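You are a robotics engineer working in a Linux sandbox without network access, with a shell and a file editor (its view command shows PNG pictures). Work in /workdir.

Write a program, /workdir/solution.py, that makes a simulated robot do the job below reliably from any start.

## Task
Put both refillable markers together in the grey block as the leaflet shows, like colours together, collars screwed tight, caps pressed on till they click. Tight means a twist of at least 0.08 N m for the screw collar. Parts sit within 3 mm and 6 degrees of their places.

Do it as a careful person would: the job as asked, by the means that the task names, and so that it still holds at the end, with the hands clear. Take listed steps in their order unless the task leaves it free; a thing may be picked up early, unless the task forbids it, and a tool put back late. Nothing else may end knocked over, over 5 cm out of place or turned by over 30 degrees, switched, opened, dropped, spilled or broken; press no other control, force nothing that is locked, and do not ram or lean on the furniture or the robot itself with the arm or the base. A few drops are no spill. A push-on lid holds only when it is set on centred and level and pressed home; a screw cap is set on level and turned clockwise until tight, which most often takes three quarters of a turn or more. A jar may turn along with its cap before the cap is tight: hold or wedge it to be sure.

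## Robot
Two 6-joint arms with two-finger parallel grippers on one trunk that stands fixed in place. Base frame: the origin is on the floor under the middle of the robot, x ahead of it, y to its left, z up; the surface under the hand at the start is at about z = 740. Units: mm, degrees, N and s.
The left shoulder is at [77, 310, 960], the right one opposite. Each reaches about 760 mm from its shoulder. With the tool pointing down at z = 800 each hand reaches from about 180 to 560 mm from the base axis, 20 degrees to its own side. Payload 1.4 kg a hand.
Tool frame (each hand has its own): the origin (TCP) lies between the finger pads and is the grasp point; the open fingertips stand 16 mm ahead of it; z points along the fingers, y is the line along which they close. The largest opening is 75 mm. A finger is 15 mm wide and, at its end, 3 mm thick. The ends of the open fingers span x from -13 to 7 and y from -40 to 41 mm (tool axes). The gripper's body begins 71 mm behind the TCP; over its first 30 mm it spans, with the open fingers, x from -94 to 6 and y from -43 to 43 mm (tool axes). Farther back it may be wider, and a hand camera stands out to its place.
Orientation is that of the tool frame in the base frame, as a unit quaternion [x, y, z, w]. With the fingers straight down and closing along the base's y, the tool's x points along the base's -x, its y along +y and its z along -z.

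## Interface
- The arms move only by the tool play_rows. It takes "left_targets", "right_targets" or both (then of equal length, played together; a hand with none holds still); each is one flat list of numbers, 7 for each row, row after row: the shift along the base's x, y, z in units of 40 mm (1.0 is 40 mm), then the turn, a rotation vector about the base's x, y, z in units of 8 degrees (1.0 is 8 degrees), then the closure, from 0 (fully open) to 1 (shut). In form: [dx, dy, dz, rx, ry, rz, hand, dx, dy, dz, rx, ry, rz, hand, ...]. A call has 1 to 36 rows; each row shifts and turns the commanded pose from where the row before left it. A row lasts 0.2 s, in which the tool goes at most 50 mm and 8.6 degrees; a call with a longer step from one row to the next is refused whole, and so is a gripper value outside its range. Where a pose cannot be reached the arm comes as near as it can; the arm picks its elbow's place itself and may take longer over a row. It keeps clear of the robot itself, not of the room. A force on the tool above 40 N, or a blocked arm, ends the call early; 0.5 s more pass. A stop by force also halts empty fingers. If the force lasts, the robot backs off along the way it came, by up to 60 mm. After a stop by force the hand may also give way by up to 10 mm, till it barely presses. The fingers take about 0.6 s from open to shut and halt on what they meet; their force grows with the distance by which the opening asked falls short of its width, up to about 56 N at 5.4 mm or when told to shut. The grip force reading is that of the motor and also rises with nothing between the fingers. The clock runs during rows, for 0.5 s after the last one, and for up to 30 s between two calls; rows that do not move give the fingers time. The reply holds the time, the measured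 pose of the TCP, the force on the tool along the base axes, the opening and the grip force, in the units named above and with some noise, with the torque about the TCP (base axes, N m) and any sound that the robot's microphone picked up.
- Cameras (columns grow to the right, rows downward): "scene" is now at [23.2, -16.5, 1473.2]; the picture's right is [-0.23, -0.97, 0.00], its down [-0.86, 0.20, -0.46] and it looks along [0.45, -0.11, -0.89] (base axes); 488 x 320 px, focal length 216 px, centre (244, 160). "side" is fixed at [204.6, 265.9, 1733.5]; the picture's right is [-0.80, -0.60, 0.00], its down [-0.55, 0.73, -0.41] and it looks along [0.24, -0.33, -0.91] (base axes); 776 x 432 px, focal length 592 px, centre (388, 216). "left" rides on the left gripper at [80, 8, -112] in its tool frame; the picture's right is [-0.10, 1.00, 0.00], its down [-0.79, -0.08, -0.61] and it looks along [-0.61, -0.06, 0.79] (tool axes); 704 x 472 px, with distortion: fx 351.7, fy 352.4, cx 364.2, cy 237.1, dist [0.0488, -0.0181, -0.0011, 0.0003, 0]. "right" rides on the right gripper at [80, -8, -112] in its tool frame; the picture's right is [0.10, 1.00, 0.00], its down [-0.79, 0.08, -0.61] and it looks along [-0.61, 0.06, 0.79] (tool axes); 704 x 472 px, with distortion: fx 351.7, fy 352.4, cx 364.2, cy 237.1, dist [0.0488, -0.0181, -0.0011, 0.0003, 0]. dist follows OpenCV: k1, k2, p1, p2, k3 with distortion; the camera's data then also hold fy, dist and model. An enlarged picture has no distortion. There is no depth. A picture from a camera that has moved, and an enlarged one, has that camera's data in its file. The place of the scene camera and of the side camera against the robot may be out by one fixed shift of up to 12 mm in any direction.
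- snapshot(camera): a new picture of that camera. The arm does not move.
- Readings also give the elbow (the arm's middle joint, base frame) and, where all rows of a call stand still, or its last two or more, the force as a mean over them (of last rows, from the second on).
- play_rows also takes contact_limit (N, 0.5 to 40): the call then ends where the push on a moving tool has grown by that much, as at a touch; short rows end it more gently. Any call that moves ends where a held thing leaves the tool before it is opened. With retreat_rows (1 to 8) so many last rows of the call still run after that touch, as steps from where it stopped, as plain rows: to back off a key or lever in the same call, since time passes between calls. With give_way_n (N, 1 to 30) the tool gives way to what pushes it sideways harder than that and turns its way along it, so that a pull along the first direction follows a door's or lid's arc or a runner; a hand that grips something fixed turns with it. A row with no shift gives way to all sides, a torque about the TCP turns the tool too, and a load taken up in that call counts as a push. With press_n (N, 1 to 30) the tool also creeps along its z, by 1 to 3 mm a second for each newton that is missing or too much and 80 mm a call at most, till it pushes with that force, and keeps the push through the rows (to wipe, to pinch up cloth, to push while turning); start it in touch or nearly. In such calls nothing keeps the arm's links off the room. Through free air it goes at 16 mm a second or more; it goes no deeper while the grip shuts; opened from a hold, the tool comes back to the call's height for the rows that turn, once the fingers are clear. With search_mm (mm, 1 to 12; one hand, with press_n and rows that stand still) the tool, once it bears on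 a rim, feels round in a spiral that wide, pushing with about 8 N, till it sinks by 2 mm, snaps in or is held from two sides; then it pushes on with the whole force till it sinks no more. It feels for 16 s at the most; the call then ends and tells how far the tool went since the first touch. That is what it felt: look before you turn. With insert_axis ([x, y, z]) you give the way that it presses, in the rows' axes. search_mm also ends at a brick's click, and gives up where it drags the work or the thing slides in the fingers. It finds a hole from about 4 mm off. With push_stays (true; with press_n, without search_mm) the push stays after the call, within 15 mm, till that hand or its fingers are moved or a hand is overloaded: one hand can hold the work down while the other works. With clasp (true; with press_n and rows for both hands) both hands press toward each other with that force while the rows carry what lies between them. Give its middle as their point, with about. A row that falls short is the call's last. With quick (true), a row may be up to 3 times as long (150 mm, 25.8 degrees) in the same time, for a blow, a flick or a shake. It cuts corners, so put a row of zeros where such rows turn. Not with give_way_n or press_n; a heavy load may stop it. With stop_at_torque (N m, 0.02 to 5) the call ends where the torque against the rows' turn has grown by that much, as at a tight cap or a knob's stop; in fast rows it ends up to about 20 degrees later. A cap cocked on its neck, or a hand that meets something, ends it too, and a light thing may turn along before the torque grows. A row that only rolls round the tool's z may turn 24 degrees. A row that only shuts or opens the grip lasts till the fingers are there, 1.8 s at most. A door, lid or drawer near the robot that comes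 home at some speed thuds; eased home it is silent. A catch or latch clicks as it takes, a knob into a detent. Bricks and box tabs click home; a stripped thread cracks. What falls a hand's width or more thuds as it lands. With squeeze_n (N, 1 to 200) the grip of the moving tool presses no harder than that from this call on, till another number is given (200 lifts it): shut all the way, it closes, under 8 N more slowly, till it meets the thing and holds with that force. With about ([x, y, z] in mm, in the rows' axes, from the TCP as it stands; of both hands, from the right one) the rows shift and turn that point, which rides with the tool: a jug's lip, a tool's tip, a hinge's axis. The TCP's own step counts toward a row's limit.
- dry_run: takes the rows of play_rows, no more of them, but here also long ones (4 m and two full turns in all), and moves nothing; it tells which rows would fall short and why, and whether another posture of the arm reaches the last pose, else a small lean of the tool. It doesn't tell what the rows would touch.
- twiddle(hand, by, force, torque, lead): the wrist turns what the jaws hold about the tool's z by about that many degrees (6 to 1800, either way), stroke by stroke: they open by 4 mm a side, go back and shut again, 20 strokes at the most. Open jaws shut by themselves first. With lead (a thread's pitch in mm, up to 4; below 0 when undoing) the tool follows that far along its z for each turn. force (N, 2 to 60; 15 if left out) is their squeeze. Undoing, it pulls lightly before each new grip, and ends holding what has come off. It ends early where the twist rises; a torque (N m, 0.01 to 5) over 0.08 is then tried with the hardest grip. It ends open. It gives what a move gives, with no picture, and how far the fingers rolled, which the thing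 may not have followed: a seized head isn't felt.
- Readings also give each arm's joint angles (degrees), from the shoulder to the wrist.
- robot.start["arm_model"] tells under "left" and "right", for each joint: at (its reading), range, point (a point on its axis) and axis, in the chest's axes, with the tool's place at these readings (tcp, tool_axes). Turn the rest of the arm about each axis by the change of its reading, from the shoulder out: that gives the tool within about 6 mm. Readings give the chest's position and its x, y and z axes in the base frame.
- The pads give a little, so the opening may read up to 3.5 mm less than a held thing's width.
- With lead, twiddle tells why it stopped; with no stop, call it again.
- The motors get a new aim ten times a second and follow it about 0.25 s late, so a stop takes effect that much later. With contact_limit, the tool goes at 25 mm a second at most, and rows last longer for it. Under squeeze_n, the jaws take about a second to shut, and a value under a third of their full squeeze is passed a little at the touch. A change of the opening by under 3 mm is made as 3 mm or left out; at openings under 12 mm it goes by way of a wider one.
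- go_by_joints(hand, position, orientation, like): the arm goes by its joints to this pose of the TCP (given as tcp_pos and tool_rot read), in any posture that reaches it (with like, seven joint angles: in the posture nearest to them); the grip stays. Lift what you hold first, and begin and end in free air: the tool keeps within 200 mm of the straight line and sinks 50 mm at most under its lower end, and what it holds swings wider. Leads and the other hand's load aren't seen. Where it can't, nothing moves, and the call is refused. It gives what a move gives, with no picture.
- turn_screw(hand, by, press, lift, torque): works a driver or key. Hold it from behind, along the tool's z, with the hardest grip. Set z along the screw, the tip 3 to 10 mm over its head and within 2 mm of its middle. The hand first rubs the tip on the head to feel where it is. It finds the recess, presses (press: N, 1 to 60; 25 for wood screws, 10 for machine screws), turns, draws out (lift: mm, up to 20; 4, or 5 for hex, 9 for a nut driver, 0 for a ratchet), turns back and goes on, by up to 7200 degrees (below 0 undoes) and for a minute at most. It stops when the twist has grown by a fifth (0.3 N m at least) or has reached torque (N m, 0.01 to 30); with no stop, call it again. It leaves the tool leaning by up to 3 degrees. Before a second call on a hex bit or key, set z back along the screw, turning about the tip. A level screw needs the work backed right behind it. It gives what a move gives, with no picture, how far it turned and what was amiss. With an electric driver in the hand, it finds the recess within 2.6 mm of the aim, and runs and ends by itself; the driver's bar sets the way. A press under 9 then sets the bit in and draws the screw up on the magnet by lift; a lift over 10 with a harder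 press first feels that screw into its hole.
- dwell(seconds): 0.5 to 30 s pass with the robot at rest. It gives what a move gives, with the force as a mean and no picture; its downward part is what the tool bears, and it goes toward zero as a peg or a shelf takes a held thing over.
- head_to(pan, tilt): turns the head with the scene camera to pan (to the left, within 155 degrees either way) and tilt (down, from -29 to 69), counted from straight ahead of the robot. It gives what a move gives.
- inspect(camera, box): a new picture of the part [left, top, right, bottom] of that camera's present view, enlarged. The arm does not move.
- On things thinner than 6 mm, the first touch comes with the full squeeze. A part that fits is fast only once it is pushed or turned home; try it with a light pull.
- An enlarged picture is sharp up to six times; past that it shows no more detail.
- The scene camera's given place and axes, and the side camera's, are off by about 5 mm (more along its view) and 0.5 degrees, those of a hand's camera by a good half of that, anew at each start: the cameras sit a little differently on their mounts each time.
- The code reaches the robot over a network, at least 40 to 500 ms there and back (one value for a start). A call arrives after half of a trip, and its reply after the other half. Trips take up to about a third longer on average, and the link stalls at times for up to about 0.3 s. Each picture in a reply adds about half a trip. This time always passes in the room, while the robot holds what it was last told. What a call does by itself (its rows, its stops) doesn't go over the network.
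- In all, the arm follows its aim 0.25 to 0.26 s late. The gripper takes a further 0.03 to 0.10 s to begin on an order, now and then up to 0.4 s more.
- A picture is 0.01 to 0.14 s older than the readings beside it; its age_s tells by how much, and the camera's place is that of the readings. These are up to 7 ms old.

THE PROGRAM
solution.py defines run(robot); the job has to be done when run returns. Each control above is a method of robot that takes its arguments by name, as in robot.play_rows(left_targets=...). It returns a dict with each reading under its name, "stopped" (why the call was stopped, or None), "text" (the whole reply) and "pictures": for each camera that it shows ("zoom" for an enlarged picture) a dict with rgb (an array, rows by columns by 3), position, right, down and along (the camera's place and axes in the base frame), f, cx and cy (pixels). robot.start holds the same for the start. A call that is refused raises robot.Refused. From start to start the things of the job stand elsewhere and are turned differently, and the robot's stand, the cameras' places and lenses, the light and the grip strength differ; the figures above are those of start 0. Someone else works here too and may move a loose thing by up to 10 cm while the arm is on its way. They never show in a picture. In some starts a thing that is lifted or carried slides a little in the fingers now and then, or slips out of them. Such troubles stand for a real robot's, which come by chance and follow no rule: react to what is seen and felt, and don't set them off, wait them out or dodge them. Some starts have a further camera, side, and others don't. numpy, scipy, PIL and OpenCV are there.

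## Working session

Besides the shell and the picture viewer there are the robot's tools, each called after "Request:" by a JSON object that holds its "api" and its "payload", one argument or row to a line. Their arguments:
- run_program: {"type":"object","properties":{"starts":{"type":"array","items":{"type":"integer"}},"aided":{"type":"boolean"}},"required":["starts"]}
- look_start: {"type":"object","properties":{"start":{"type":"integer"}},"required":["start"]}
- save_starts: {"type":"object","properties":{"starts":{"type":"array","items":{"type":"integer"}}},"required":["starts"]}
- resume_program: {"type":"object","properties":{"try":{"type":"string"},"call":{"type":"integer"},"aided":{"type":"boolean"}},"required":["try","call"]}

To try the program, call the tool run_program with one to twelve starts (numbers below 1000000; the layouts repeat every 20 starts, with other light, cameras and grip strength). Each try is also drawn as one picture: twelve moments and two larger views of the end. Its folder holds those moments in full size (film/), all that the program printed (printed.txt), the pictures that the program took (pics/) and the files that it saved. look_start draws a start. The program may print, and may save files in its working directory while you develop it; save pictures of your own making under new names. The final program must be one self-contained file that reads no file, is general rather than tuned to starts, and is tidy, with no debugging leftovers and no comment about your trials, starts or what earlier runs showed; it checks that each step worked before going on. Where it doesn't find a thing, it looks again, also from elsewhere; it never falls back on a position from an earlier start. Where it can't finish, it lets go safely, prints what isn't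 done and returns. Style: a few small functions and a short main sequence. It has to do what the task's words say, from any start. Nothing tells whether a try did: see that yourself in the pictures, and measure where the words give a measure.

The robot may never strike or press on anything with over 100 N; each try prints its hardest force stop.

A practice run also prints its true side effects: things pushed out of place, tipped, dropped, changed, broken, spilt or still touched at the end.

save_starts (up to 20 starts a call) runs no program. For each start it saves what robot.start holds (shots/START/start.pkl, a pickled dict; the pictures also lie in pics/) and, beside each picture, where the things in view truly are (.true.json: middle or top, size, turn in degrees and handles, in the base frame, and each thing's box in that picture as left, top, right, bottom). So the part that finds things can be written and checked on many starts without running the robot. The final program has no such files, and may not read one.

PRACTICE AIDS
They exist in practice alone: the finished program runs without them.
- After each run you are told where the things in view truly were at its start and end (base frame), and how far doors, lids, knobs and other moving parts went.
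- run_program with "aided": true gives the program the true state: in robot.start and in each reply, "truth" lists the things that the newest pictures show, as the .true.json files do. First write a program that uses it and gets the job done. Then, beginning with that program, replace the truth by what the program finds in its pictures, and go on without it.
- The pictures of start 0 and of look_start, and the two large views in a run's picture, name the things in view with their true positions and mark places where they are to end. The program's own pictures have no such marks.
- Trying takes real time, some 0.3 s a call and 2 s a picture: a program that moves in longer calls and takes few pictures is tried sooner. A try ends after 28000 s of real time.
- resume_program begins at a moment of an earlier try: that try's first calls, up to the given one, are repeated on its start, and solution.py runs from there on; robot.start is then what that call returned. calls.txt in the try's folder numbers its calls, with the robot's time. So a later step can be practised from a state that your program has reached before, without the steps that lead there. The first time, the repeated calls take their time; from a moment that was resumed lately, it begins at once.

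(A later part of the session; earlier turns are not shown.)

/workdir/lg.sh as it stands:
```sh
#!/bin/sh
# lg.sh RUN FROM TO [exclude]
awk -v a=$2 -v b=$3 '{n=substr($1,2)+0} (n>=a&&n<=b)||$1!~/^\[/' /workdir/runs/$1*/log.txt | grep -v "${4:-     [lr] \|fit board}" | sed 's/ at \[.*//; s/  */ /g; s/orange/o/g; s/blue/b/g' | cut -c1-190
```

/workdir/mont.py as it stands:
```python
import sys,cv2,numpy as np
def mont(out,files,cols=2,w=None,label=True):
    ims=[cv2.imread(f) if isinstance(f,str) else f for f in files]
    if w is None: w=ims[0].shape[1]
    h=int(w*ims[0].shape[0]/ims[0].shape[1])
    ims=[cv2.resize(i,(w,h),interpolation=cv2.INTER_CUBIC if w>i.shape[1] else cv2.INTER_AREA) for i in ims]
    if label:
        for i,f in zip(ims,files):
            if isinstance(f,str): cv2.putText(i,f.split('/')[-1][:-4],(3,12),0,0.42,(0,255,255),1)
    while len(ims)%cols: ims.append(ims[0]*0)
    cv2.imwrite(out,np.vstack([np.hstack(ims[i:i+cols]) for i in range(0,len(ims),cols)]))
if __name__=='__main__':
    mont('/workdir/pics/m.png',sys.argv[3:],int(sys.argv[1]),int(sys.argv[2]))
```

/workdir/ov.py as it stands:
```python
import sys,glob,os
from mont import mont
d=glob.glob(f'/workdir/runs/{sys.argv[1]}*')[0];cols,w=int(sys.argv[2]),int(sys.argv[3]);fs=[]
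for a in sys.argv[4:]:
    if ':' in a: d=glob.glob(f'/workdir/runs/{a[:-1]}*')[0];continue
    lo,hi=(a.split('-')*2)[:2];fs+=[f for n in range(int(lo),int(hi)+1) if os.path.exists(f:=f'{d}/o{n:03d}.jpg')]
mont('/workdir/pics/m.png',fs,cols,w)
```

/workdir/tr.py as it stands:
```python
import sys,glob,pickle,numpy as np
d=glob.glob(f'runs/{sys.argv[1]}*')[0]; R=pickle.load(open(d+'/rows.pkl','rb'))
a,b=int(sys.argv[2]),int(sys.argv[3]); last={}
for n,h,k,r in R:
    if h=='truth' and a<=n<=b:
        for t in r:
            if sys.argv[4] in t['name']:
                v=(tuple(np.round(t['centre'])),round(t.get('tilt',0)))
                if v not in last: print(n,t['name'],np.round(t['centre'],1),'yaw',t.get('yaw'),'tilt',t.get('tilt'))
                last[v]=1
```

```bash
cd /workdir && grep -h "stopped in\|stopped:" runs/029*/log.txt | cut -c1-330; grep -n -B6 "row 1 steps" runs/029_start100/log.txt | cut -c1-200
```

```text
[168]      r 7 [ -0.1   0.2 -24.9  -0.1  -0.    0.1]  t 209.60 F [-2.6, -0.4, 1.6] M [-0.06, 0.08, -0.03] op 0.00 21.30 stopped in row 4 (right hand): the held thing left the tool; the commanded pose is now the measured one ['stopped in row 4 (right hand): the held thing left the tool; the commanded pose is now the measured one'
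[212]      r 14 [ 35.3  84.7  63.1  55.8 -59.    7.9]  t 270.00 F [2.5, 2.0, 0.0] M [-0.01, 0.0, -0.02] op 0.00 0.00 stopped in row 8 (right hand): the held thing left the tool; the commanded pose is now the measured one ['stopped in row 8 (right hand): the held thing left the tool; the commanded pose is now the measured one']
[493]      l 6 [  -1.    -1.7 -126.8   -0.2    0.3    0.2]  t 690.10 F [-1.6, -1.4, 4.4] M [0.06, 0.08, 0.01] op 18.60 3.40 stopped in row 6 (left hand): the force on the tool passed its limit at 48 N (the readings are from after the stop); the commanded pose is now the measured one ['stops so far: 1, the hardest at 48 N', 'stop
[497]      l 6 [  -1.    -1.7 -126.7   -0.3    0.3    0.2]  t 696.30 F [-0.2, -0.5, 3.0] M [0.05, 0.06, -0.01] op 18.80 3.00 stopped in row 6 (left hand): the force on the tool passed its limit at 50 N (the readings are from after the stop); the commanded pose is now the measured one ['stops so far: 2, the hardest at 50 N', 'sto
[529]      l 6 [  -1.1   -1.7 -126.6   -0.3    0.3    0.2]  t 745.10 F [-0.8, 0.5, 2.7] M [-0.01, 0.09, -0.03] op 18.40 3.90 stopped in row 6 (left hand): the force on the tool passed its limit at 52 N (the readings are from after the stop); the commanded pose is now the measured one ['stops so far: 3, the hardest at 52 N', 'sto
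[583]      r 8 [-0.5  2.  -0.5  0.2  0.3  0.1]  t 831.70 F [-3.0, -5.0, 9.3] M [-0.04, 0.14, 0.04] op 27.70 0.00 stopped in row 7 (right hand): the force on the tool passed its limit at 48 N (the readings are from after the stop); the commanded pose is now the measured one ['stops so far: 4, the hardest at 52 N', 'stopped in row
[205]      l 4 [-1.   1.4 93.6 -0.   0.2 -0. ]  t 282.30 F [6.7, -2.0, 1.5] M [0.01, 0.04, -0.04] op 19.40 0.10 stopped in row 4 (left hand): the held thing left the tool; the commanded pose is now the measured one ['heard: thud', 'stopped in row 4 (left hand): the held thing left the tool; the commanded pose is now the measured
[322]      r 6 [  -1.9    2.2 -126.6    0.1    0.    -0. ]  t 483.60 F [0.4, -0.4, -0.5] M [-0.01, 0.0, 0.04] op 9.70 7.90 stopped in row 6 (right hand): the force on the tool passed its limit at 40 N (the readings are from after the stop); the commanded pose is now the measured one ['stops so far: 1, the hardest at 40 N', 'stop
[408]      l 2 [0. 0. 0. 0. 0. 0.] {'squeeze_n': 20} t 622.80 F [0.7, -2.6, 4.3] M [0.05, 0.04, 0.05] op 56.30 0.00 stopped in row 1 (left hand): the force on the tool passed its limit at 43 N (the readings are from after the stop); the commanded pose is now the measured one ['stops so far: 2, the hardest at 43 N', 'stopped in r
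[406]      r 4 [-0.5 -0.3 15.6 -0.2  0.  -0.1]  t 622.20 F [0.3, 0.0, -0.9] M [0.01, 0.0, 0.02] op 0.00 0.10 stopped in row 3 (right hand): the held thing left the tool; the commanded pose is now the measured one ['stopped in row 3 (right hand): the held thing left the tool; the commanded pose is now the measured one']
[433]      l 5 [  -1.2   -0.9 -118.6   -0.1    0.1    0. ]  t 724.30 F [1.7, 0.7, -1.7] M [0.01, -0.03, -0.01] op 26.50 25.30 stopped in row 5 (left hand): the force on the tool passed its limit at 40 N (the readings are from after the stop); the commanded pose is now the measured one ['stops so far: 1, the hardest at 40 N', 'st
748-[388]   far board+ q 0.78 d [ 0.31  0.12  0.21 -0.04  0.02  0.09] at [548.56   0.76 764.9 ]
749-[388]   far board+ q 0.78 d [ 0.34  0.13  0.23 -0.03  0.    0.1 ] at [548.59   0.76 764.92]
750-[388] sight 0.78 [-1.31 -0.33 -1.33 -0.05 -0.09 -0.01]
751-[388] learn 0.61 23
752-[389]      l 18 [ -1.3   8.7 -71.9   8.7   8.6   0.9]  t 535.50 F [-1.1, 0.0, 0.3] M [0.0, 0.0, -0.01] op 27.00 21.60  
753-[390]      l 2 [0. 0. 0. 0. 0. 0.] {'squeeze_n': 20} t 536.80 F [-1.2, 0.6, 0.8] M [0.02, -0.01, -0.04] op 43.90 0.20  
754:[390] Trouble row 1 steps farther than a row can; nothing moved
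```

```bash
cd /workdir && python3 ov.py 029_start108 3 520 469 471 149 235 241 029_start104: 253 266 029_start100: 582 593; ./lg.sh 029_start104 246 270 "     [lr] \|fit board\|learn\|survey . [cvn]\|survey . ba"; python3 tr.py 029_start104 230 290 ring; ./lg.sh 029_start108 224 258 "     [lr] \|fit board\|learn\|survey . [cvn]\|survey . ba"; python3 tr.py 029_start108 202 258 ring
```

```text
[248] survey b cap 0.80 [ 616.04 -212.96 764.07] 0.00
[248] survey b collar 0.80 [ 541.96 -138.53 764.07] 0.00
[248] survey b ring 0.68 [543.15 -98.02 764.07] 0.00
[248] TROUBLE moved b ring [ 2. -13. -24.] 0
[248] survey b valve 0.58 [ 474.42 -133.05 764.07] 0.00
[248] survey b ball 0.45 [ 475.2 -233.55 767.07] 0.00
[248] survey b nib 0.62 [ 476.31 -184.04 764.07] 0.00
[251] sight 0.99 [-3.74 0.73 -0.67 -0.14 0.38 0.39]
[253] fit b_ring q 0.40 d [ 0.41 0.46 0.5 -0. 0. 0. ]
[253] far b_ring q 0.67 d [10.31 5.49 10.27 0.24 1.05 0. ]
[253] pick b ring [10.29 -8.39 -9.59]
[255] fit b_ring q 0.00 d [ 0. 0. 0. -0. -0. -0.]
[255] far b_ring q 0.00 d [ 0. 0. 0. -0. -0. -0.]
[255] Trouble the b ring is not where it was
[255] saved
[261] survey b cap 0.78 [ 616.04 -212.96 764.07] 0.00
[261] survey b collar 0.78 [ 541.96 -138.53 764.07] 0.00
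[261] survey b ring 0.68 [543.15 -98.02 764.07] 0.00
[261] TROUBLE moved b ring [-10. -6. -10.] 0
[261] survey b valve 0.58 [ 474.42 -133.05 764.07] 0.00
[261] survey b ball 0.51 [ 475.2 -233.55 767.07] 0.00
[261] survey b nib 0.60 [ 476.31 -184.04 764.07] 0.00
[264] sight 1.00 [ 0.24 0.08 0. -0. 0.11 0.04]
[266] fit b_ring q 0.67 d [ 0.42 0.28 0.46 0. -0.02 -0. ]
[266] far b_ring q 0.72 d [10.37 3.55 9.1 0.05 -0.3 -0. ]
[266] pick b ring [ -0.38 0.6 -24.02]
[268] fit b_ring q 0.23 d [ 0.48 -0.94 -0.88 0. -0.01 0. ]
[268] far b_ring q 0.62 d [-0.2 -4.48 -2.45 0.15 -0.04 -0. ]
[268] pick b ring [ -5.99 -2.76 -17.49]
[270] fit b_ring q 0.55 d [-0.19 -0.32 -0.34 0. -0.02 -0. ]
[270] far b_ring q 0.58 d [-1.44 -1.85 -0.25 0.15 0.03 -0. ]
[270] pick b ring [ -8.12 -2.74 -14.56]
230 foam ring [252. 469. 745.] yaw -38.0 tilt 0
230 foam ring [ 535. -205.  755.] yaw -90.0 tilt 0
240 foam ring [ 535. -205.  769.] yaw -90.0 tilt 0
242 foam ring [ 536. -205.  860.] yaw -90.0 tilt 0
243 foam ring [539. -95. 755.] yaw 84.0 tilt 180
[226] survey b collar 0.81 [ 532.88 -137.18 754.77] 0.00
[226] survey b ring 0.70 [ 546.19 -167.26 754.77] 0.00
[226] TROUBLE moved b ring [ 11. -61. 0.] 0
[226] survey b valve 0.63 [ 465.42 -130.75 754.77] 0.00
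[226] survey b ball 0.56 [ 466.28 -232.76 757.77] 0.00
[226] survey b nib 0.68 [ 466.6 -181.76 754.77] 0.00
[229] sight 0.92 [ 0.46 -1.03 0.72 0.05 -0.13 -0.05]
[231] fit b_ring q 0.18 d [ 0.28 -0.47 0.29 0.01 0.01 0. ]
[231] far b_ring q 0.31 d [-1.31 0.37 5.26 0.07 -0.17 -0. ]
[231] Trouble the b ring is not where it was
[231] saved
[236] survey b collar 0.84 [ 532.89 -135.68 754.77] 0.00
[236] survey b ring 0.71 [ 546.19 -167.26 754.77] 0.00
[236] survey b valve 0.63 [ 465.42 -130.75 754.77] 0.00
[236] survey b ball 0.56 [ 466.28 -232.76 757.77] 0.00
[236] survey b nib 0.69 [ 466.6 -181.76 754.77] 0.00
[239] far board+ q 0.88 d [ 0.12 0.03 -0.1 -0.02 -0. -0.03]
[239] far board+ q 0.34 d [ 8.99 -0.37 15.67 -0.16 -1.66 0.13]
[239] sight 0.89 [-0.13 0.63 -0.11 0.03 -0.03 0.04]
[241] fit b_ring q 0.20 d [ 0.29 -0.44 0.29 0.01 0.01 0. ]
[241] far b_ring q 0.35 d [-1.42 0.44 5.32 0.08 -0.2 -0. ]
[241] Trouble the b ring is not where it was
[241] saved
[246] survey b collar 0.85 [ 532.89 -135.68 754.77] 0.00
[246] survey b ring 0.35 [ 613.62 -178.18 754.77] 0.00
[246] survey b valve 0.63 [ 465.42 -130.75 754.77] 0.00
[246] survey b ball 0.55 [ 466.28 -232.76 757.77] 0.00
[246] survey b nib 0.69 [ 466.6 -181.76 754.77] 0.00
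[247] survey b ring 0.30 [560.22 -83.35 754.77] 0.00
[248] survey b ring 0.31 [537.9 51.02 778.77] 0.00
[249] survey b ring 0.56 [528.03 30.46 778.77] 0.00
[249] TROUBLE moved b ring [-18. 198. 24.] 0
[252] sight 1.00 [ 0.16 -0.71 0.49 -0.07 -0.08 -0.09]
[254] fit b_ring q 0.08 d [ 1.03 0.21 0.73 -0. 0.02 0. ]
[254] far b_ring q 0.20 d [-0.99 3.28 3.24 -0.08 -0.11 0. ]
[254] Trouble the b ring is not where it was
[254] saved
[258] RESULT b ring False 3
202 foam ring [535. 205. 755.] yaw -90.0 tilt 0
202 foam ring [ 535. -205.  755.] yaw -90.0 tilt 0
217 foam ring [ 536. -205.  755.] yaw -86.0 tilt 0
218 foam ring [ 536. -205.  768.] yaw -86.0 tilt 0
220 foam ring [ 538. -205.  860.] yaw -86.0 tilt 0
221 foam ring [ 547. -165.  760.] yaw 39.0 tilt 90
```

View /workdir/pics/m.png

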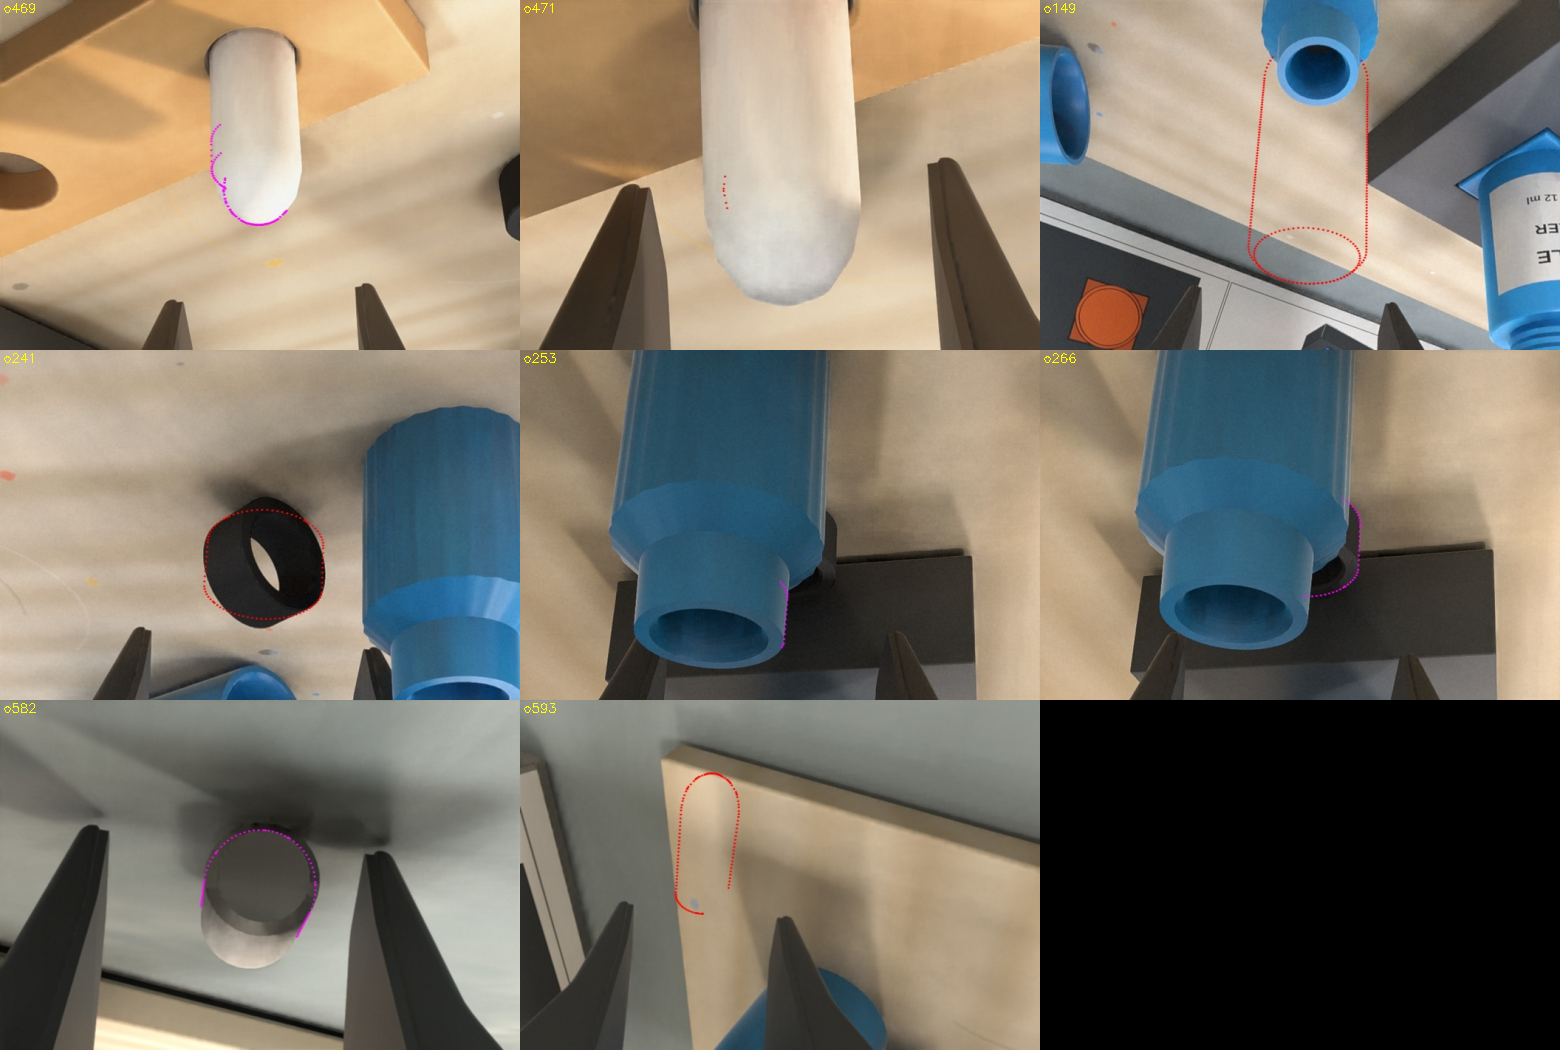

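```bash
cd /workdir && ./lg.sh 029_start100 150 222 "fit board\|learn\|survey\|sight\|far board" | cut -c1-150; python3 tr.py 029_start100 150 290 valve
```

```text
[150] TROUBLE moved b valve [ -7. -21. 8.] 81
[151] r 1 [-1.1 1.4 -0.5 -0.3 -0.2 -0.2] t 184.30 F [1.1, -2.2, 0.2] M [-0.01, 0.01, 0.01] op 30.00 0.00 
[152] r 13 [205.3 216.9 -64.6 8.9 18.6 2.8] t 187.60 F [-2.5, -1.2, -0.4] M [0.01, -0.01, 0.03] op 30.00 0.00 
[154] r 11 [ -2.3 2.4 -71.2 0.1 0.1 0.2] t 191.00 F [1.1, 0.1, 8.1] M [-0.2, -0.03, 0.01] op 29.80 0.00 
[155] fit b_valve q 0.87 d [-0.03 -0.9 0.57 0.55 0.08 0. ]
[155] pick b valve [ 8.56 -8.79 -33.52]
[156] r 10 [ -0.7 -1.7 -32.8 -0.1 0.4 -0.6] t 194.10 F [-3.4, -1.2, 2.3] M [0.0, 0.0, 0.02] op 30.00 0.10 
[157] fit b_valve q 0.91 d [-0.64 -0.02 1.37 0.75 -0.09 -0. ]
[157] pick b valve [ 1.78 -0.35 4.23]
[158] r 8 [ 2.1 -0.4 2.1 0.1 -0.2 -0.9] t 196.80 F [-1.0, 0.0, 0.3] M [0.03, 0.0, 0.02] op 30.00 0.10 
[159] fit b_valve q 0.94 d [ 0.32 0.11 0.08 0.27 -0.08 -0. ]
[159] pick b valve [ 0.28 -0.05 0.3 ]
[160] r 2 [0. 0. 0. 0. 0. 0.] {'squeeze_n': 15} t 199.50 F [3.2, 0.7, 1.2] M [-0.05, 0.02, 0.02] op 13.30 16.00 
[160] grip b valve 13.3 16.0
[161] r 4 [ 0.9 -0.7 15.4 0. -0.2 -0.2] t 201.00 F [1.1, 0.6, -2.2] M [0.03, -0.04, -0.03] op 13.30 15.80 
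[162] fit b_valve q 0.70 d [-0.38 0.17 -0.49 0.02 -0.17 -0. ]
[162] far b_valve q 0.86 d [-0.51 0.41 -0.46 0.9 -0.08 -0. ]
[162] hold [-3.22 0.4 3.96 -4.11 63.03 -7.87]
[163] r 4 [ 0.3 -1.1 95. -0.1 0.2 -0.2] t 203.10 F [-2.9, 0.0, -2.0] M [0.0, -0.02, -0.07] op 13.30 15.50 
[164] r 9 [-219.8 -41.6 -1.3 -0. -1.2 39.5] t 205.60 F [4.0, 1.2, 0.0] M [-0.04, 0.02, -0.05] op 13.10 16.00 
[166] r 4 [ 0. -0.9 -94.4 -0.2 -0. -0.1] t 207.60 F [-0.1, 0.0, 2.1] M [-0.05, 0.04, -0.02] op 13.10 16.40 
[168] r 7 [ -0.1 0.2 -24.9 -0.1 -0. 0.1] t 209.60 F [-2.6, -0.4, 1.6] M [-0.06, 0.08, -0.03] op 0.00 21.30 stopped in row 4 (right hand): the held thi
[168] Trouble the right arm was stopped
[168] saved
[169] r 3 [0. 0. 0. 0. 0. 0.] t 210.90 F [1.4, 0.1, -0.4] M [-0.05, -0.02, 0.01] op 0.00 21.50 
[170] r 2 [0. 0. 0. 0. 0. 0.] {'squeeze_n': 20} t 212.20 F [0.3, -0.3, 0.1] M [-0.01, 0.01, 0.01] op 30.00 0.00 
[171] r 4 [ 0.3 -0.4 96.9 0.1 0.1 -0.2] t 213.70 F [-0.7, -0.8, -1.6] M [0.0, -0.07, -0.04] op 30.00 0.00 
[172] r 8 [ 16.3 -173.5 65.3 -1.7 -19.7 -39.8] t 216.10 F [1.6, 0.2, 2.1] M [-0.03, 0.06, -0.06] op 30.00 0.00 
[173] TROUBLE moved b collar [ 37. -55. 14.] 90
[177] TROUBLE moved b valve [ 5. -11. -2.] 81
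[178] r 1 [ 0.3 0.1 -1.1 0. 0.3 0. ] t 220.30 F [1.0, -0.6, 0.0] M [0.0, 0.0, -0.01] op 30.00 0.00 
[179] r 12 [-20.9 170.9 -66.6 -16.1 28. 58.5] t 223.40 F [-0.7, -1.1, 0.1] M [0.02, 0.0, -0.04] op 30.00 0.10 
[181] r 11 [ -0.2 -1. -81.2 -0.1 0.1 0. ] t 227.10 F [0.1, 0.0, -1.3] M [0.03, -0.02, 0.0] op 30.00 0.00 
[182] fit b_valve q 0.86 d [-0.2 -1.3 0.85 1.42 0.04 0. ]
[182] pick b valve [ 16.81 -0.86 -23.94]
[183] r 10 [ 1.4 0.6 -29.4 -0. 0.3 -1.4] t 230.20 F [-0.4, -0.5, -0.8] M [-0.02, 0.01, 0.0] op 30.00 0.00 
[184] fit b_valve q 0.86 d [-0.18 0.47 0.38 1.13 -0.05 -0. ]
[184] pick b valve [ 0.88 -0.06 1.7 ]
[185] r 8 [ 0.4 1.1 0.6 0.1 0.1 -1.1] t 232.90 F [-1.4, -0.9, 0.2] M [-0.02, 0.01, -0.01] op 30.00 0.10 
[186] fit b_valve q 0.89 d [ 0.29 0.02 -0.28 0.3 -0.08 -0. ]
[186] pick b valve [-0.54 -0.34 -0.97]
[187] r 2 [0. 0. 0. 0. 0. 0.] {'squeeze_n': 15} t 235.70 F [-0.1, 0.7, 0.0] M [-0.03, 0.0, 0.02] op 12.90 14.00 
[187] grip b valve 12.9 14.0
[188] r 4 [ 0.5 0.6 15.3 -0. -0.1 -0. ] t 237.20 F [-0.1, 0.3, -0.4] M [0.0, -0.02, 0.05] op 12.90 14.10 
[189] fit b_valve q 0.96 d [ 0.05 0.09 -0.04 0.07 0.18 -0. ]
[189] hold [-2.31 0.09 3.13 0.43 49.08 0.05]
[190] r 5 [ 0.9 0.1 104.6 0.1 0. 0. ] t 239.30 F [-0.2, -0.1, -2.5] M [-0.03, -0.03, -0.02] op 12.90 14.10 
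[191] r 4 [ 4.2 5.7 0.1 -0.6 -0.1 -18.2] t 240.90 F [-2.6, -0.9, -0.6] M [0.01, 0.01, 0.0] op 12.90 14.40 
[193] r 4 [ -0.1 -0.7 -94.5 -0.1 0. -0.1] t 242.80 F [-0.8, -0.2, 1.6] M [-0.03, 0.09, -0.03] op 12.90 13.80 
[195] r 7 [ -0.2 0. -25. -0. 0. 0. ] t 245.60 F [-0.9, 0.7, 0.2] M [-0.03, 0.02, 0.01] op 12.90 14.00 
[196] r 2 [0. 0. 0. 0. 0. 0.] {'squeeze_n': 20} t 247.00 F [0.1, 0.6, 1.2] M [-0.02, 0.02, 0.0] op 29.80 0.10 
[197] r 5 [ 1.6 0.3 110.4 0.2 0. -0.2] t 248.70 F [1.4, 0.1, -1.5] M [0.02, -0.02, 0.02] op 29.80 0.20 
[198] r 7 [ 2.1 3. -4.6 -24. 30.2 0. ] t 250.80 F [0.1, -0.4, 0.1] M [0.01, -0.01, 0.0] op 29.80 0.00 
[199] r 2 [ 0.2 0.3 0.1 -4.5 5.1 -0.1] t 251.80 F [-3.2, -2.3, 0.0] M [0.05, -0.04, -0.01] op 29.80 0.00 
[200] r 2 [ 0.9 0.9 1.1 -4.3 4.7 -0.2] t 252.70 F [0.9, 0.8, 0.1] M [-0.02, 0.02, -0.02] op 29.80 0.20 
[202] r 11 [ 1.7 1.6 -77.1 -4.1 4.7 -0.1] t 256.30 F [0.6, 0.2, -1.2] M [-0.01, 0.01, 0.03] op 29.80 0.00 
[203] fit b_valve q 0.93 d [ 0.38 -0.25 0.45 0.15 0.04 0. ]
[203] pick b valve [24.43 -0.51 -8.79]
[204] r 10 [ 0.3 -0.1 -26.4 0.2 0.1 -0.2] t 259.40 F [-2.1, -2.0, 0.7] M [0.0, -0.01, 0.01] op 29.80 0.10 
[205] fit b_valve q 0.93 d [0.42 0.26 0.24 0.1 0.02 0. ]
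[205] pick b valve [ 0.27 0.7 -0.65]
[206] r 2 [0. 0. 0. 0. 0. 0.] {'squeeze_n': 15} t 261.70 F [-0.8, -1.0, -0.3] M [-0.01, -0.02, 0.01] op 19.80 10.20 
[206] grip b valve 19.8 10.2
[207] r 4 [-0.1 0.5 14.5 -0.2 0. -0.1] t 263.20 F [1.8, 0.8, 0.1] M [0.03, -0.04, 0.01] op 19.80 10.60 
[208] fit b_valve q 0.93 d [ 0.62 0.03 0.73 0.16 -0.15 -0. ]
[208] hold [ 0.92 0.03 3.9 0.12 10.76 0.35]
[209] r 5 [ 0.6 -0.3 103.6 0.1 0.1 -0.2] t 264.90 F [-0.5, -0.4, -1.0] M [0.04, -0.08, -0.01] op 19.80 10.00 
[210] r 3 [ 0.7 1.2 64. 0.2 -0. -0.1] t 265.80 F [2.4, 1.7, -1.6] M [0.02, -0.01, 0.01] op 19.80 10.10 
[211] r 3 [ 1.7 1.4 60.4 -0.2 0.5 -0. ] t 266.80 F [2.0, 2.8, -1.5] M [-0.02, 0.0, 0.0] op 19.80 10.00 
[212] r 14 [ 35.3 84.7 63.1 55.8 -59. 7.9] t 270.00 F [2.5, 2.0, 0.0] M [-0.01, 0.0, -0.02] op 0.00 0.00 stopped in row 8 (right hand): the held thing
[212] Trouble the right arm was stopped
[212] saved
[213] r 3 [0. 0. 0. 0. 0. 0.] t 271.30 F [1.2, 2.2, 0.4] M [-0.04, -0.03, -0.01] op 0.00 0.00 
[214] r 2 [0. 0. 0. 0. 0. 0.] {'squeeze_n': 20} t 272.60 F [1.5, 0.3, 0.7] M [0.0, 0.01, 0.02] op 30.00 0.10 
[215] r 1 [ 0.2 0.4 13.1 -0.1 0.1 -0. ] t 273.60 F [-0.2, 0.6, -2.0] M [0.03, 0.01, 0.02] op 30.00 0.10 
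[216] r 10 [ -8.4 -226.7 65.9 7.4 -24.5 -43.8] t 276.30 F [2.1, -0.3, 0.9] M [-0.02, 0.08, -0.03] op 30.00 0.10 
150 paint valve [470. 130. 765.] yaw -90.0 tilt 0
150 paint valve [ 516. -108.  760.] yaw -101.0 tilt 80
160 paint valve [ 515. -108.  760.] yaw -108.0 tilt 80
161 paint valve [ 513. -108.  772.] yaw -107.0 tilt 81
163 paint valve [ 515. -109.  867.] yaw -107.0 tilt 81
164 paint valve [ 301. -159.  868.] yaw -69.0 tilt 81
166 paint valve [ 298. -160.  776.] yaw -69.0 tilt 80
168 paint valve [ 298. -168.  750.] yaw -42.0 tilt 80
187 paint valve [ 298. -168.  750.] yaw -39.0 tilt 81
188 paint valve [ 298. -168.  764.] yaw -39.0 tilt 81
190 paint valve [ 300. -167.  867.] yaw -39.0 tilt 81
191 paint valve [ 301. -158.  869.] yaw -57.0 tilt 80
193 paint valve [ 299. -161.  775.] yaw -58.0 tilt 80
195 paint valve [ 300. -160.  750.] yaw -58.0 tilt 80
196 paint valve [ 300. -161.  750.] yaw -57.0 tilt 81
206 paint valve [ 301. -160.  750.] yaw -58.0 tilt 80
207 paint valve [ 300. -160.  763.] yaw -58.0 tilt 81
209 paint valve [ 300. -160.  804.] yaw -58.0 tilt 81
210 paint valve [ 299. -161.  807.] yaw -59.0 tilt 80
211 paint valve [ 299. -161.  810.] yaw -59.0 tilt 80
212 paint valve [411.  80. 750.] yaw -163.0 tilt 81
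234 paint valve [410.  79. 762.] yaw -162.0 tilt 81
236 paint valve [412.  78. 867.] yaw -162.0 tilt 81
237 paint valve [ 302. -160.  869.] yaw 120.0 tilt 80
239 paint valve [ 301. -162.  775.] yaw 120.0 tilt 80
240 paint valve [ 301. -163.  775.] yaw 120.0 tilt 80
252 paint valve [ 299. -160.  750.] yaw 121.0 tilt 80
253 paint valve [ 299. -159.  763.] yaw 121.0 tilt 80
255 paint valve [ 297. -161.  814.] yaw 120.0 tilt 80
256 paint valve [ 296. -161.  816.] yaw 120.0 tilt 80
257 paint valve [ 295. -161.  819.] yaw 119.0 tilt 79
258 paint valve [350. -62. 868.] yaw 83.0 tilt 0
260 paint valve [349. -59. 782.] yaw 83.0 tilt 1
262 paint valve [348. -58. 757.] yaw 83.0 tilt 1
263 paint valve [348. -58. 756.] yaw 83.0 tilt 0
274 paint valve [347. -58. 770.] yaw 83.0 tilt 0
276 paint valve [346. -58. 871.] yaw 83.0 tilt 0
277 paint valve [ 286. -307.  872.] yaw 34.0 tilt 0
280 paint valve [ 284. -309.  870.] yaw 34.0 tilt 0
281 paint valve [ 258. -406.  793.] yaw 15.0 tilt 1
283 paint valve [ 233. -319.  750.] yaw 16.0 tilt 80
```

```bash
cd /workdir && ./lg.sh 029_start100 550 586 "fit board\|learn\|survey\|sight\|far board" | cut -c1-150; python3 tr.py 029_start100 550 600 nib
```

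```text
[550] TROUBLE moved b nib [ 23. -33. 6.] 90
[551] r 1 [ 1.7 -1.1 -2.2 -0. 0. -0.2] t 783.20 F [-0.1, 1.1, 0.9] M [0.02, 0.07, -0.04] op 27.90 0.00 ['stops so far: 3, the hardest at 52 N']
[552] r 11 [181.9 176.3 -62.2 1.1 12.2 20.4] t 786.20 F [-6.3, -1.5, -1.3] M [0.0, -0.05, -0.04] op 27.90 0.00 ['stops so far: 3, the hardest at 52 N'
[554] r 11 [ 0. 0.8 -79.2 -0. 0. 0. ] t 789.50 F [0.4, 0.0, 0.3] M [-0.01, 0.0, 0.0] op 27.90 0.00 ['stops so far: 3, the hardest at 52 N']
[555] fit b_nib q 0.47 d [ 0.76 0.8 0.45 -0.17 0.01 -0. ]
[555] far b_nib q 0.85 d [ 1.63 0.78 4.14 -0.49 0.15 -0. ]
[555] pick b nib [ 0.75 -1.21 -29.09]
[556] r 10 [ -4.4 -1.5 -29.5 0.1 -0.2 0.6] t 792.80 F [1.3, -0.8, 5.3] M [-0.14, 0.03, -0.01] op 27.90 0.50 ['stops so far: 3, the hardest at 52 N']
[557] fit b_nib q 0.60 d [-0.6 -1.39 -0.13 0.03 -0.01 -0. ]
[557] far b_nib q 0.75 d [-1.75 -1.16 1.15 0.21 0.05 0. ]
[557] pick b nib [-2.29 3.37 -0.29]
[558] r 8 [-2.4 1.4 1. 0.3 0. -0.3] t 795.60 F [-2.7, -0.8, 3.6] M [-0.1, 0.04, 0.0] op 27.90 0.40 ['stops so far: 3, the hardest at 52 N']
[559] fit b_nib q 0.68 d [-0.04 0.02 0.16 -0.03 0.01 -0. ]
[559] far b_nib q 0.70 d [-0.42 0.09 0.61 -0.03 0.01 -0. ]
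[559] pick b nib [-0.36 1.2 0.05]
[560] r 2 [0. 0. 0. 0. 0. 0.] {'squeeze_n': 10} t 798.90 F [-1.7, -1.2, 1.9] M [-0.03, -0.03, -0.01] op 9.70 12.30 ['stops so far: 3, the hardest at 5
[560] grip b nib 9.7 12.3
[561] r 4 [ 1. -0.1 14.9 0.1 0. -0. ] t 800.40 F [0.2, 0.6, -2.0] M [-0.03, -0.08, -0.01] op 9.70 12.40 ['stops so far: 3, the hardest at 52 N']
[562] fit b_nib q 0.67 d [ 0.04 0.06 0.37 -0. 1.99 -0. ]
[562] far b_nib q 0.87 d [ 0.15 0.06 -0.89 0.02 16.42 -0. ]
[562] hold [ 4.18 -0. 6.44 138.26 -3.68 -112.37]
[563] r 4 [-0.1 -0.2 96.2 0.4 0.2 -0.1] t 802.40 F [-0.3, -1.1, -2.8] M [-0.03, -0.03, -0.02] op 9.70 13.00 ['stops so far: 3, the hardest at 52 N']
[564] r 1 [-0. 0.3 5.1 -0.1 -0.6 0. ] t 803.30 F [4.2, 1.1, -0.8] M [0.02, -0.02, 0.05] op 9.70 12.60 ['stops so far: 3, the hardest at 52 N']
[565] r 8 [-158.6 89.1 0.2 -0. -0.4 28.4] t 805.70 F [2.4, 1.3, 0.8] M [-0.02, 0.03, 0.04] op 9.70 13.10 ['stops so far: 3, the hardest at 52 N']
[567] r 4 [ 0.5 0.1 -95.7 -0. -0. -0. ] t 807.90 F [-2.3, -1.1, 1.8] M [-0.04, 0.04, 0.01] op 9.70 12.80 ['stops so far: 3, the hardest at 52 N']
[568] r 1 [ 0.6 -3.1 -4.6 -0.4 0.1 0.3] t 808.80 F [-0.2, 0.4, 1.2] M [-0.04, 0.02, -0.02] op 9.70 13.10 ['stops so far: 3, the hardest at 52 N']
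[570] r 7 [ -0.1 0.2 -25. -0. 0. 0. ] t 811.70 F [-0.5, -1.1, 1.6] M [-0.01, 0.03, -0.02] op 9.70 13.40 ['stops so far: 3, the hardest at 52 N']
[571] r 2 [0. 0. 0. 0. 0. 0.] {'squeeze_n': 20} t 813.00 F [-3.1, 1.2, 5.8] M [-0.13, -0.04, -0.03] op 27.40 0.00 ['stops so far: 3, the hardest at 52
[572] r 5 [ -4.7 1.7 117.9 1.1 1.2 0.1] t 814.70 F [-1.6, 0.0, -1.0] M [0.04, -0.03, -0.01] op 27.70 0.00 ['stops so far: 3, the hardest at 52 N']
[573] r 5 [ 0.7 -7.2 -2.4 15.9 -19.7 -1.2] t 816.40 F [3.5, 2.8, -1.1] M [-0.05, 0.02, -0.07] op 27.70 0.10 ['stops so far: 3, the hardest at 52 N']
[575] r 12 [ -0.8 -0.1 -89.2 -0.1 0.1 -0. ] t 820.30 F [-0.4, -0.8, -0.2] M [-0.01, 0.03, 0.0] op 27.70 0.00 ['stops so far: 3, the hardest at 52 N']
[576] fit b_nib q 0.63 d [ 0.38 -1.12 0.03 0.08 0. 0. ]
[576] far b_nib q 0.75 d [ 1.12 -1.15 -1.47 0.31 -0.17 -0. ]
[576] pick b nib [ -3.95 1.61 -27.55]
[577] r 9 [ 0. 2.7 -29. -0.2 0.2 -0.4] t 823.30 F [-7.3, -6.3, 10.4] M [-0.16, -0.21, -0.14] op 27.60 0.10 ['stops so far: 3, the hardest at 52 N']
[578] fit b_nib q 0.65 d [ 0.72 -0.43 -0.49 0.07 -0.04 -0. ]
[578] far b_nib q 0.63 d [ 0.87 -0.44 -0.85 0.12 -0.52 -0. ]
[578] pick b nib [ 0.54 1.9 -1.17]
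[579] r 8 [-0.4 1.2 -0.9 -0.1 0.1 -0. ] t 826.20 F [-8.0, -10.5, 20.9] M [-0.05, 0.24, 0.12] op 27.60 0.10 ['stops so far: 3, the hardest at 52 N']
[580] fit b_nib q 0.68 d [ 0.67 -1.15 -0.12 0.1 -0.02 -0. ]
[580] far b_nib q 0.64 d [ 0.76 -1.18 -0.14 -0.17 -0.61 0. ]
[580] pick b nib [ 1.44 3.61 -1.42]
[581] r 8 [-1.1 2.2 -0.9 0.1 0.1 -0. ] t 829.10 F [-9.8, -16.6, 26.2] M [0.12, 0.31, 0.23] op 27.40 0.00 ['stops so far: 3, the hardest at 52 N']
[582] fit b_nib q 0.65 d [-0.12 -0.71 -0.43 -0.08 -0.05 0. ]
[582] far b_nib q 0.63 d [-0.03 -0.74 -0.53 -0.27 -0.59 0. ]
[582] pick b nib [ 1.29 2.93 -1.43]
[583] r 8 [-0.5 2. -0.5 0.2 0.3 0.1] t 831.70 F [-3.0, -5.0, 9.3] M [-0.04, 0.14, 0.04] op 27.70 0.00 stopped in row 7 (right hand): the force on the 
[583] Trouble the right arm was stopped
[583] saved
[584] r 3 [0. 0. 0. 0. 0. 0.] t 833.00 F [-4.0, -5.1, 9.6] M [-0.03, 0.09, 0.07] op 27.70 0.00 ['stops so far: 4, the hardest at 52 N']
[585] r 2 [0. 0. 0. 0. 0. 0.] {'squeeze_n': 20} t 834.10 F [-2.5, -5.4, 8.5] M [-0.06, 0.12, 0.04] op 27.70 0.00 ['stops so far: 4, the hardest at 52 
[586] r 5 [ 1.2 -1. 118.3 0.1 -0.2 -0.2] t 835.80 F [-0.6, 0.5, -1.8] M [0.03, -0.04, 0.02] op 27.70 0.10 ['stops so far: 4, the hardest at 52 N']
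550 felt nib [470. 180. 767.] yaw -90.0 tilt 0
550 felt nib [ 512. -151.  755.] yaw 119.0 tilt 92
560 felt nib [ 512. -152.  756.] yaw 116.0 tilt 92
561 felt nib [ 511. -151.  766.] yaw 117.0 tilt 92
563 felt nib [ 511. -150.  860.] yaw 118.0 tilt 92
564 felt nib [ 512. -150.  866.] yaw 117.0 tilt 92
565 felt nib [351. -54. 869.] yaw 145.0 tilt 92
567 felt nib [351. -54. 776.] yaw 144.0 tilt 92
568 felt nib [351. -57. 771.] yaw 145.0 tilt 92
570 felt nib [351. -58. 746.] yaw 146.0 tilt 92
571 felt nib [351. -58. 745.] yaw 146.0 tilt 92
```

```bash
cd /workdir && grep -n "Trouble " runs/029_start10[2358]/log.txt | cut -c1-120 | grep -v dropped; ./lg.sh 029_start103 229 262 "fit board\|learn\|survey\|sight\|far board\|     [lr] [3-9]" | cut -c1-130; ./lg.sh 029_start103 276 300 "fit board\|learn\|survey\|sight\|far board" | cut -c1-130
```

```text
runs/029_start102/log.txt:251:[117] Trouble the fingers do not get to the blue barrel
runs/029_start102/log.txt:299:[148] Trouble the fingers do not get to the blue barrel
runs/029_start102/log.txt:347:[179] Trouble the fingers do not get to the blue barrel
runs/029_start102/log.txt:715:[391] Trouble the orange valve is not to be seen in the fingers
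runs/029_start103/log.txt:260:[116] Trouble the fingers do not get to the blue valve
runs/029_start103/log.txt:304:[140] Trouble the fingers do not get to the blue valve
runs/029_start103/log.txt:347:[164] Trouble the fingers do not get to the blue valve
runs/029_start103/log.txt:522:[256] Trouble the orange valve is not to be seen in the fingers
runs/029_start103/log.txt:584:[289] Trouble the fingers do not get to the orange valve
runs/029_start103/log.txt:588:[291] Trouble row 1 steps farther than a row can; nothing moved
runs/029_start103/log.txt:634:[320] Trouble the fingers do not get to the orange valve
runs/029_start103/log.txt:638:[322] Trouble row 1 steps farther than a row can; nothing moved
runs/029_start103/log.txt:848:[447] Trouble the fingers do not get to the orange collar
runs/029_start105/log.txt:466:[221] Trouble the fingers do not get to the blue barrel
runs/029_start105/log.txt:506:[245] Trouble the fingers do not get to the blue barrel
runs/029_start105/log.txt:547:[269] Trouble the fingers do not get to the blue barrel
runs/029_start105/log.txt:779:[406] Trouble the right arm was stopped
runs/029_start108/log.txt:309:[149] Trouble the blue cap is not where it was
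runs/029_start108/log.txt:349:[172] Trouble the fingers do not get to the blue cap
runs/029_start108/log.txt:390:[197] Trouble the fingers do not get to the blue cap
runs/029_start108/log.txt:451:[231] Trouble the blue ring is not where it was
runs/029_start108/log.txt:472:[241] Trouble the blue ring is not where it was
runs/029_start108/log.txt:495:[254] Trouble the blue ring is not where it was
runs/029_start108/log.txt:639:[332] Trouble the orange barrel is not where it was
runs/029_start108/log.txt:811:[433] Trouble the left arm was stopped
runs/029_start108/log.txt:882:[471] Trouble the orange ball is not where it was
runs/029_start108/log.txt:908:[483] Trouble the orange ball is not where it was
runs/029_start108/log.txt:941:[502] Trouble the orange ball is not where it was
[229] TROUBLE moved o valve [-21. 39. -16.] 81
[230] l 1 [0.8 0.2 0.1 0.1 0.2 0.1] t 324.60 F [-1.2, 0.2, -1.1] M [0.03, -0.02, -0.03] op 30.00 0.00 
[231] l 16 [ 183.1 -217.3 -76.7 28.8 4.8 -89.1] t 328.50 F [-5.1, 2.4, -0.7] M [-0.01, -0.07, 0.05] op 30.00 0.00 
[233] l 11 [ 1.7 2.4 -72. 0.1 -0.2 0.5] t 332.20 F [-2.7, 1.2, 0.2] M [-0.01, 0.0, -0.03] op 30.00 0.10 
[234] fit o_valve q 0.88 d [ 0.49 -1.22 1.38 -0.52 -0.01 0. ]
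[234] pick o valve [ 9.39 -7.1 -27.24]
[235] l 10 [ 0.9 1.3 -30.1 0.1 -0.1 0.4] t 335.20 F [-2.2, 0.9, 0.2] M [-0.01, 0.01, 0.04] op 30.00 0.20 
[236] fit o_valve q 0.85 d [-0.38 0.73 0.04 -1.07 -0.03 0. ]
[236] pick o valve [-0.56 -0.76 -0.07]
[237] l 2 [0. 0. 0. 0. 0. 0.] {'squeeze_n': 15} t 337.40 F [-0.9, 0.5, 0.4] M [0.01, 0.02, -0.04] op 20.10 10.60 
[237] grip o valve 20.1 10.6
[239] fit o_valve q 0.71 d [-0.16 0.02 -0.45 0.01 -0.36 -0. ]
[239] far o_valve q 0.74 d [-0.09 0.02 -0.49 0.23 -0.37 -0. ]
[239] hold [ 3.59 0.02 7.56 131.44 -17.55 -104.52]
[246] l 2 [0. 0. 0. 0. 0. 0.] {'squeeze_n': 20} t 349.00 F [-1.1, 1.9, 0.4] M [-0.03, 0.01, -0.06] op 30.00 0.00 
[250] l 11 [ -1.2 -0.3 -79.6 0. 0.1 -0. ] t 356.50 F [0.5, -0.2, 1.0] M [0.02, -0.01, -0.02] op 30.00 0.10 
[251] fit o_valve q 0.13 d [ 0.52 -1.13 0.03 0.1 -0. -0. ]
[251] far o_valve q 0.77 d [ 2.26 -4.21 -3.51 2.87 -0.45 -0. ]
[251] pick o valve [ -4.71 6.85 -33.14]
[252] l 10 [ 4.9 0.6 -34.1 -0. 0.8 -2.9] t 359.80 F [0.0, -0.3, 1.0] M [-0.01, 0.03, 0.0] op 30.00 0.10 
[253] fit o_valve q 0.63 d [-0.03 -0.25 -0.58 -0.05 -0.04 0. ]
[253] far o_valve q 0.58 d [-0.03 -0.59 -0.91 6.06 -0.16 -0. ]
[253] pick o valve [ 0.49 0.46 -0.66]
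[254] l 2 [0. 0. 0. 0. 0. 0.] {'squeeze_n': 15} t 362.70 F [-0.1, 1.2, 0.4] M [0.04, 0.01, 0.0] op 13.20 14.10 
[254] grip o valve 13.2 14.1
[256] fit o_valve q 0.29 d [ 0.19 -0. 0.37 -0. -0.37 -0. ]
[256] far o_valve q 0.31 d [ 0.07 0.59 -1.32 -0.17 -15.34 -0. ]
[256] Trouble the o valve is not to be seen in the fingers
[256] saved
[259] l 1 [-5.5 0.3 -0. 0.1 -0.8 -2. ] t 368.80 F [3.0, -2.3, -0.3] M [0.05, 0.02, 0.05] op 13.20 13.70 
[276] fit o_valve q 0.87 d [ 1.56 -0.07 1.6 0.52 0.03 0. ]
[276] pick o valve [ 34.87 -29.71 -95.9 ]
[277] l 16 [ 3.8 -13.8 -62.9 0.7 -0. -3.3] t 394.30 F [-1.8, 2.3, 1.1] M [-0.04, 0.0, -0.01] op 30.40 0.00 
[278] fit o_valve q 0.84 d [-1.78 -0.63 0.18 0.49 -0.04 -0. ]
[278] pick o valve [ 27.11 -17.58 -58.16]
[279] l 13 [ 2.2 -10.8 -27.8 0.8 0.2 -2.4] t 396.20 F [-3.2, 3.7, 1.1] M [-0.01, -0.01, 0.03] op 30.40 0.20 
[280] fit o_valve q 0.10 d [ 0.02 -0.19 0.07 -0.08 -0. 0. ]
[280] far o_valve q 0.85 d [-0.54 -2.61 2.19 -0.03 -0. -0. ]
[280] pick o valve [ 29.98 -15.99 -62.19]
[281] l 13 [ 5. -11.5 -28.1 0.5 -0.2 -2.1] t 398.30 F [-1.0, 2.3, 1.2] M [0.0, -0.02, -0.01] op 30.40 0.20 
[282] fit o_valve q 0.35 d [-0.19 1.49 -0.21 0.05 -0.03 -0. ]
[282] far o_valve q 0.86 d [ 0.08 1.77 -1.18 0.17 0. 0. ]
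[282] pick o valve [ 33.52 -22.42 -65.68]
[283] l 13 [ 0.4 -14.6 -31.7 0.6 -0.2 -2.3] t 400.50 F [-1.1, 1.9, 0.9] M [-0.04, -0.01, 0.0] op 30.40 0.00 
[284] fit o_valve q 0.15 d [ 0.04 -0.08 0.03 0.06 -0. 0. ]
[284] far o_valve q 0.85 d [-3.97 -0.65 -1.14 -0.06 0.46 -0. ]
[284] pick o valve [ 33.61 -21.97 -64.03]
[285] l 13 [ 1.1 -14.4 -30.2 0.5 0.1 -1.9] t 402.60 F [1.0, -1.4, -1.4] M [0.01, 0.01, 0.02] op 30.40 0.00 
[286] fit o_valve q 0.19 d [ 1.04 -0.07 0.56 -0.01 0.02 0. ]
[286] far o_valve q 0.85 d [ 2.89 -0.39 1.01 -0.01 -0.4 0. ]
[286] pick o valve [ 37.43 -22.88 -71.19]
[287] l 14 [ 1.9 -15.3 -35.4 1. -0.5 -2. ] t 404.90 F [-1.3, 1.4, 0.3] M [-0.02, -0.01, 0.01] op 30.40 0.00 
[288] fit o_valve q 0.83 d [ 0.81 0.55 0.33 -0.02 -0.02 0. ]
[288] far o_valve q 0.83 d [ 0.85 0.55 0.28 -0.03 -0.06 0. ]
[288] pick o valve [ 37.19 -25.81 -73.39]
[289] l 14 [ 0.7 -15.6 -35.7 0.7 -0.3 -2. ] t 407.20 F [0.3, -0.4, -0.1] M [-0.01, 0.01, 0.06] op 30.40 0.10 
[289] Trouble the fingers do not get to the o valve
[289] saved
[290] l 3 [0. 0. 0. 0. 0. 0.] t 408.50 F [-0.2, -0.3, 0.3] M [0.02, -0.03, 0.01] op 30.40 0.00 
[291] l 2 [0. 0. 0. 0. 0. 0.] {'squeeze_n': 20} t 409.60 F [-1.0, -1.0, -0.4] M [0.0, -0.02, 0.0] op 30.40 0.00 
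[291] Trouble row 1 steps farther than a row can; nothing moved
[291] saved
[292] l 3 [0. 0. 0. 0. 0. 0.] t 411.10 F [0.1, 0.3, -0.2] M [0.02, 0.0, -0.01] op 30.40 0.00 
[293] l 2 [0. 0. 0. 0. 0. 0.] {'squeeze_n': 20} t 412.20 F [-0.1, -0.4, 0.5] M [0.02, 0.0, -0.01] op 30.40 0.10 
[294] l 1 [0. 0. 0. 0. 0. 0.] t 413.10 F [0.8, -0.5, -0.4] M [0.01, -0.01, 0.04] op 30.40 0.00 
[295] l 1 [ 0.1 0.6 21.9 0. -0. 0.1] t 414.00 F [3.5, -4.6, -0.1] M [0.0, 0.06, 0.0] op 30.40 0.00 
[296] l 1 [ 1.9 -0.9 12.3 0. -0. 0.1] t 414.90 F [-2.6, 1.8, 0.8] M [-0.04, -0.07, 0.02] op 30.40 0.20 
[297] l 22 [-177.4 494.3 82.4 -17. 14.9 89.3] t 420.20 F [1.1, 0.9, 0.3] M [0.04, 0.0, 0.05] op 30.40 0.00 
```

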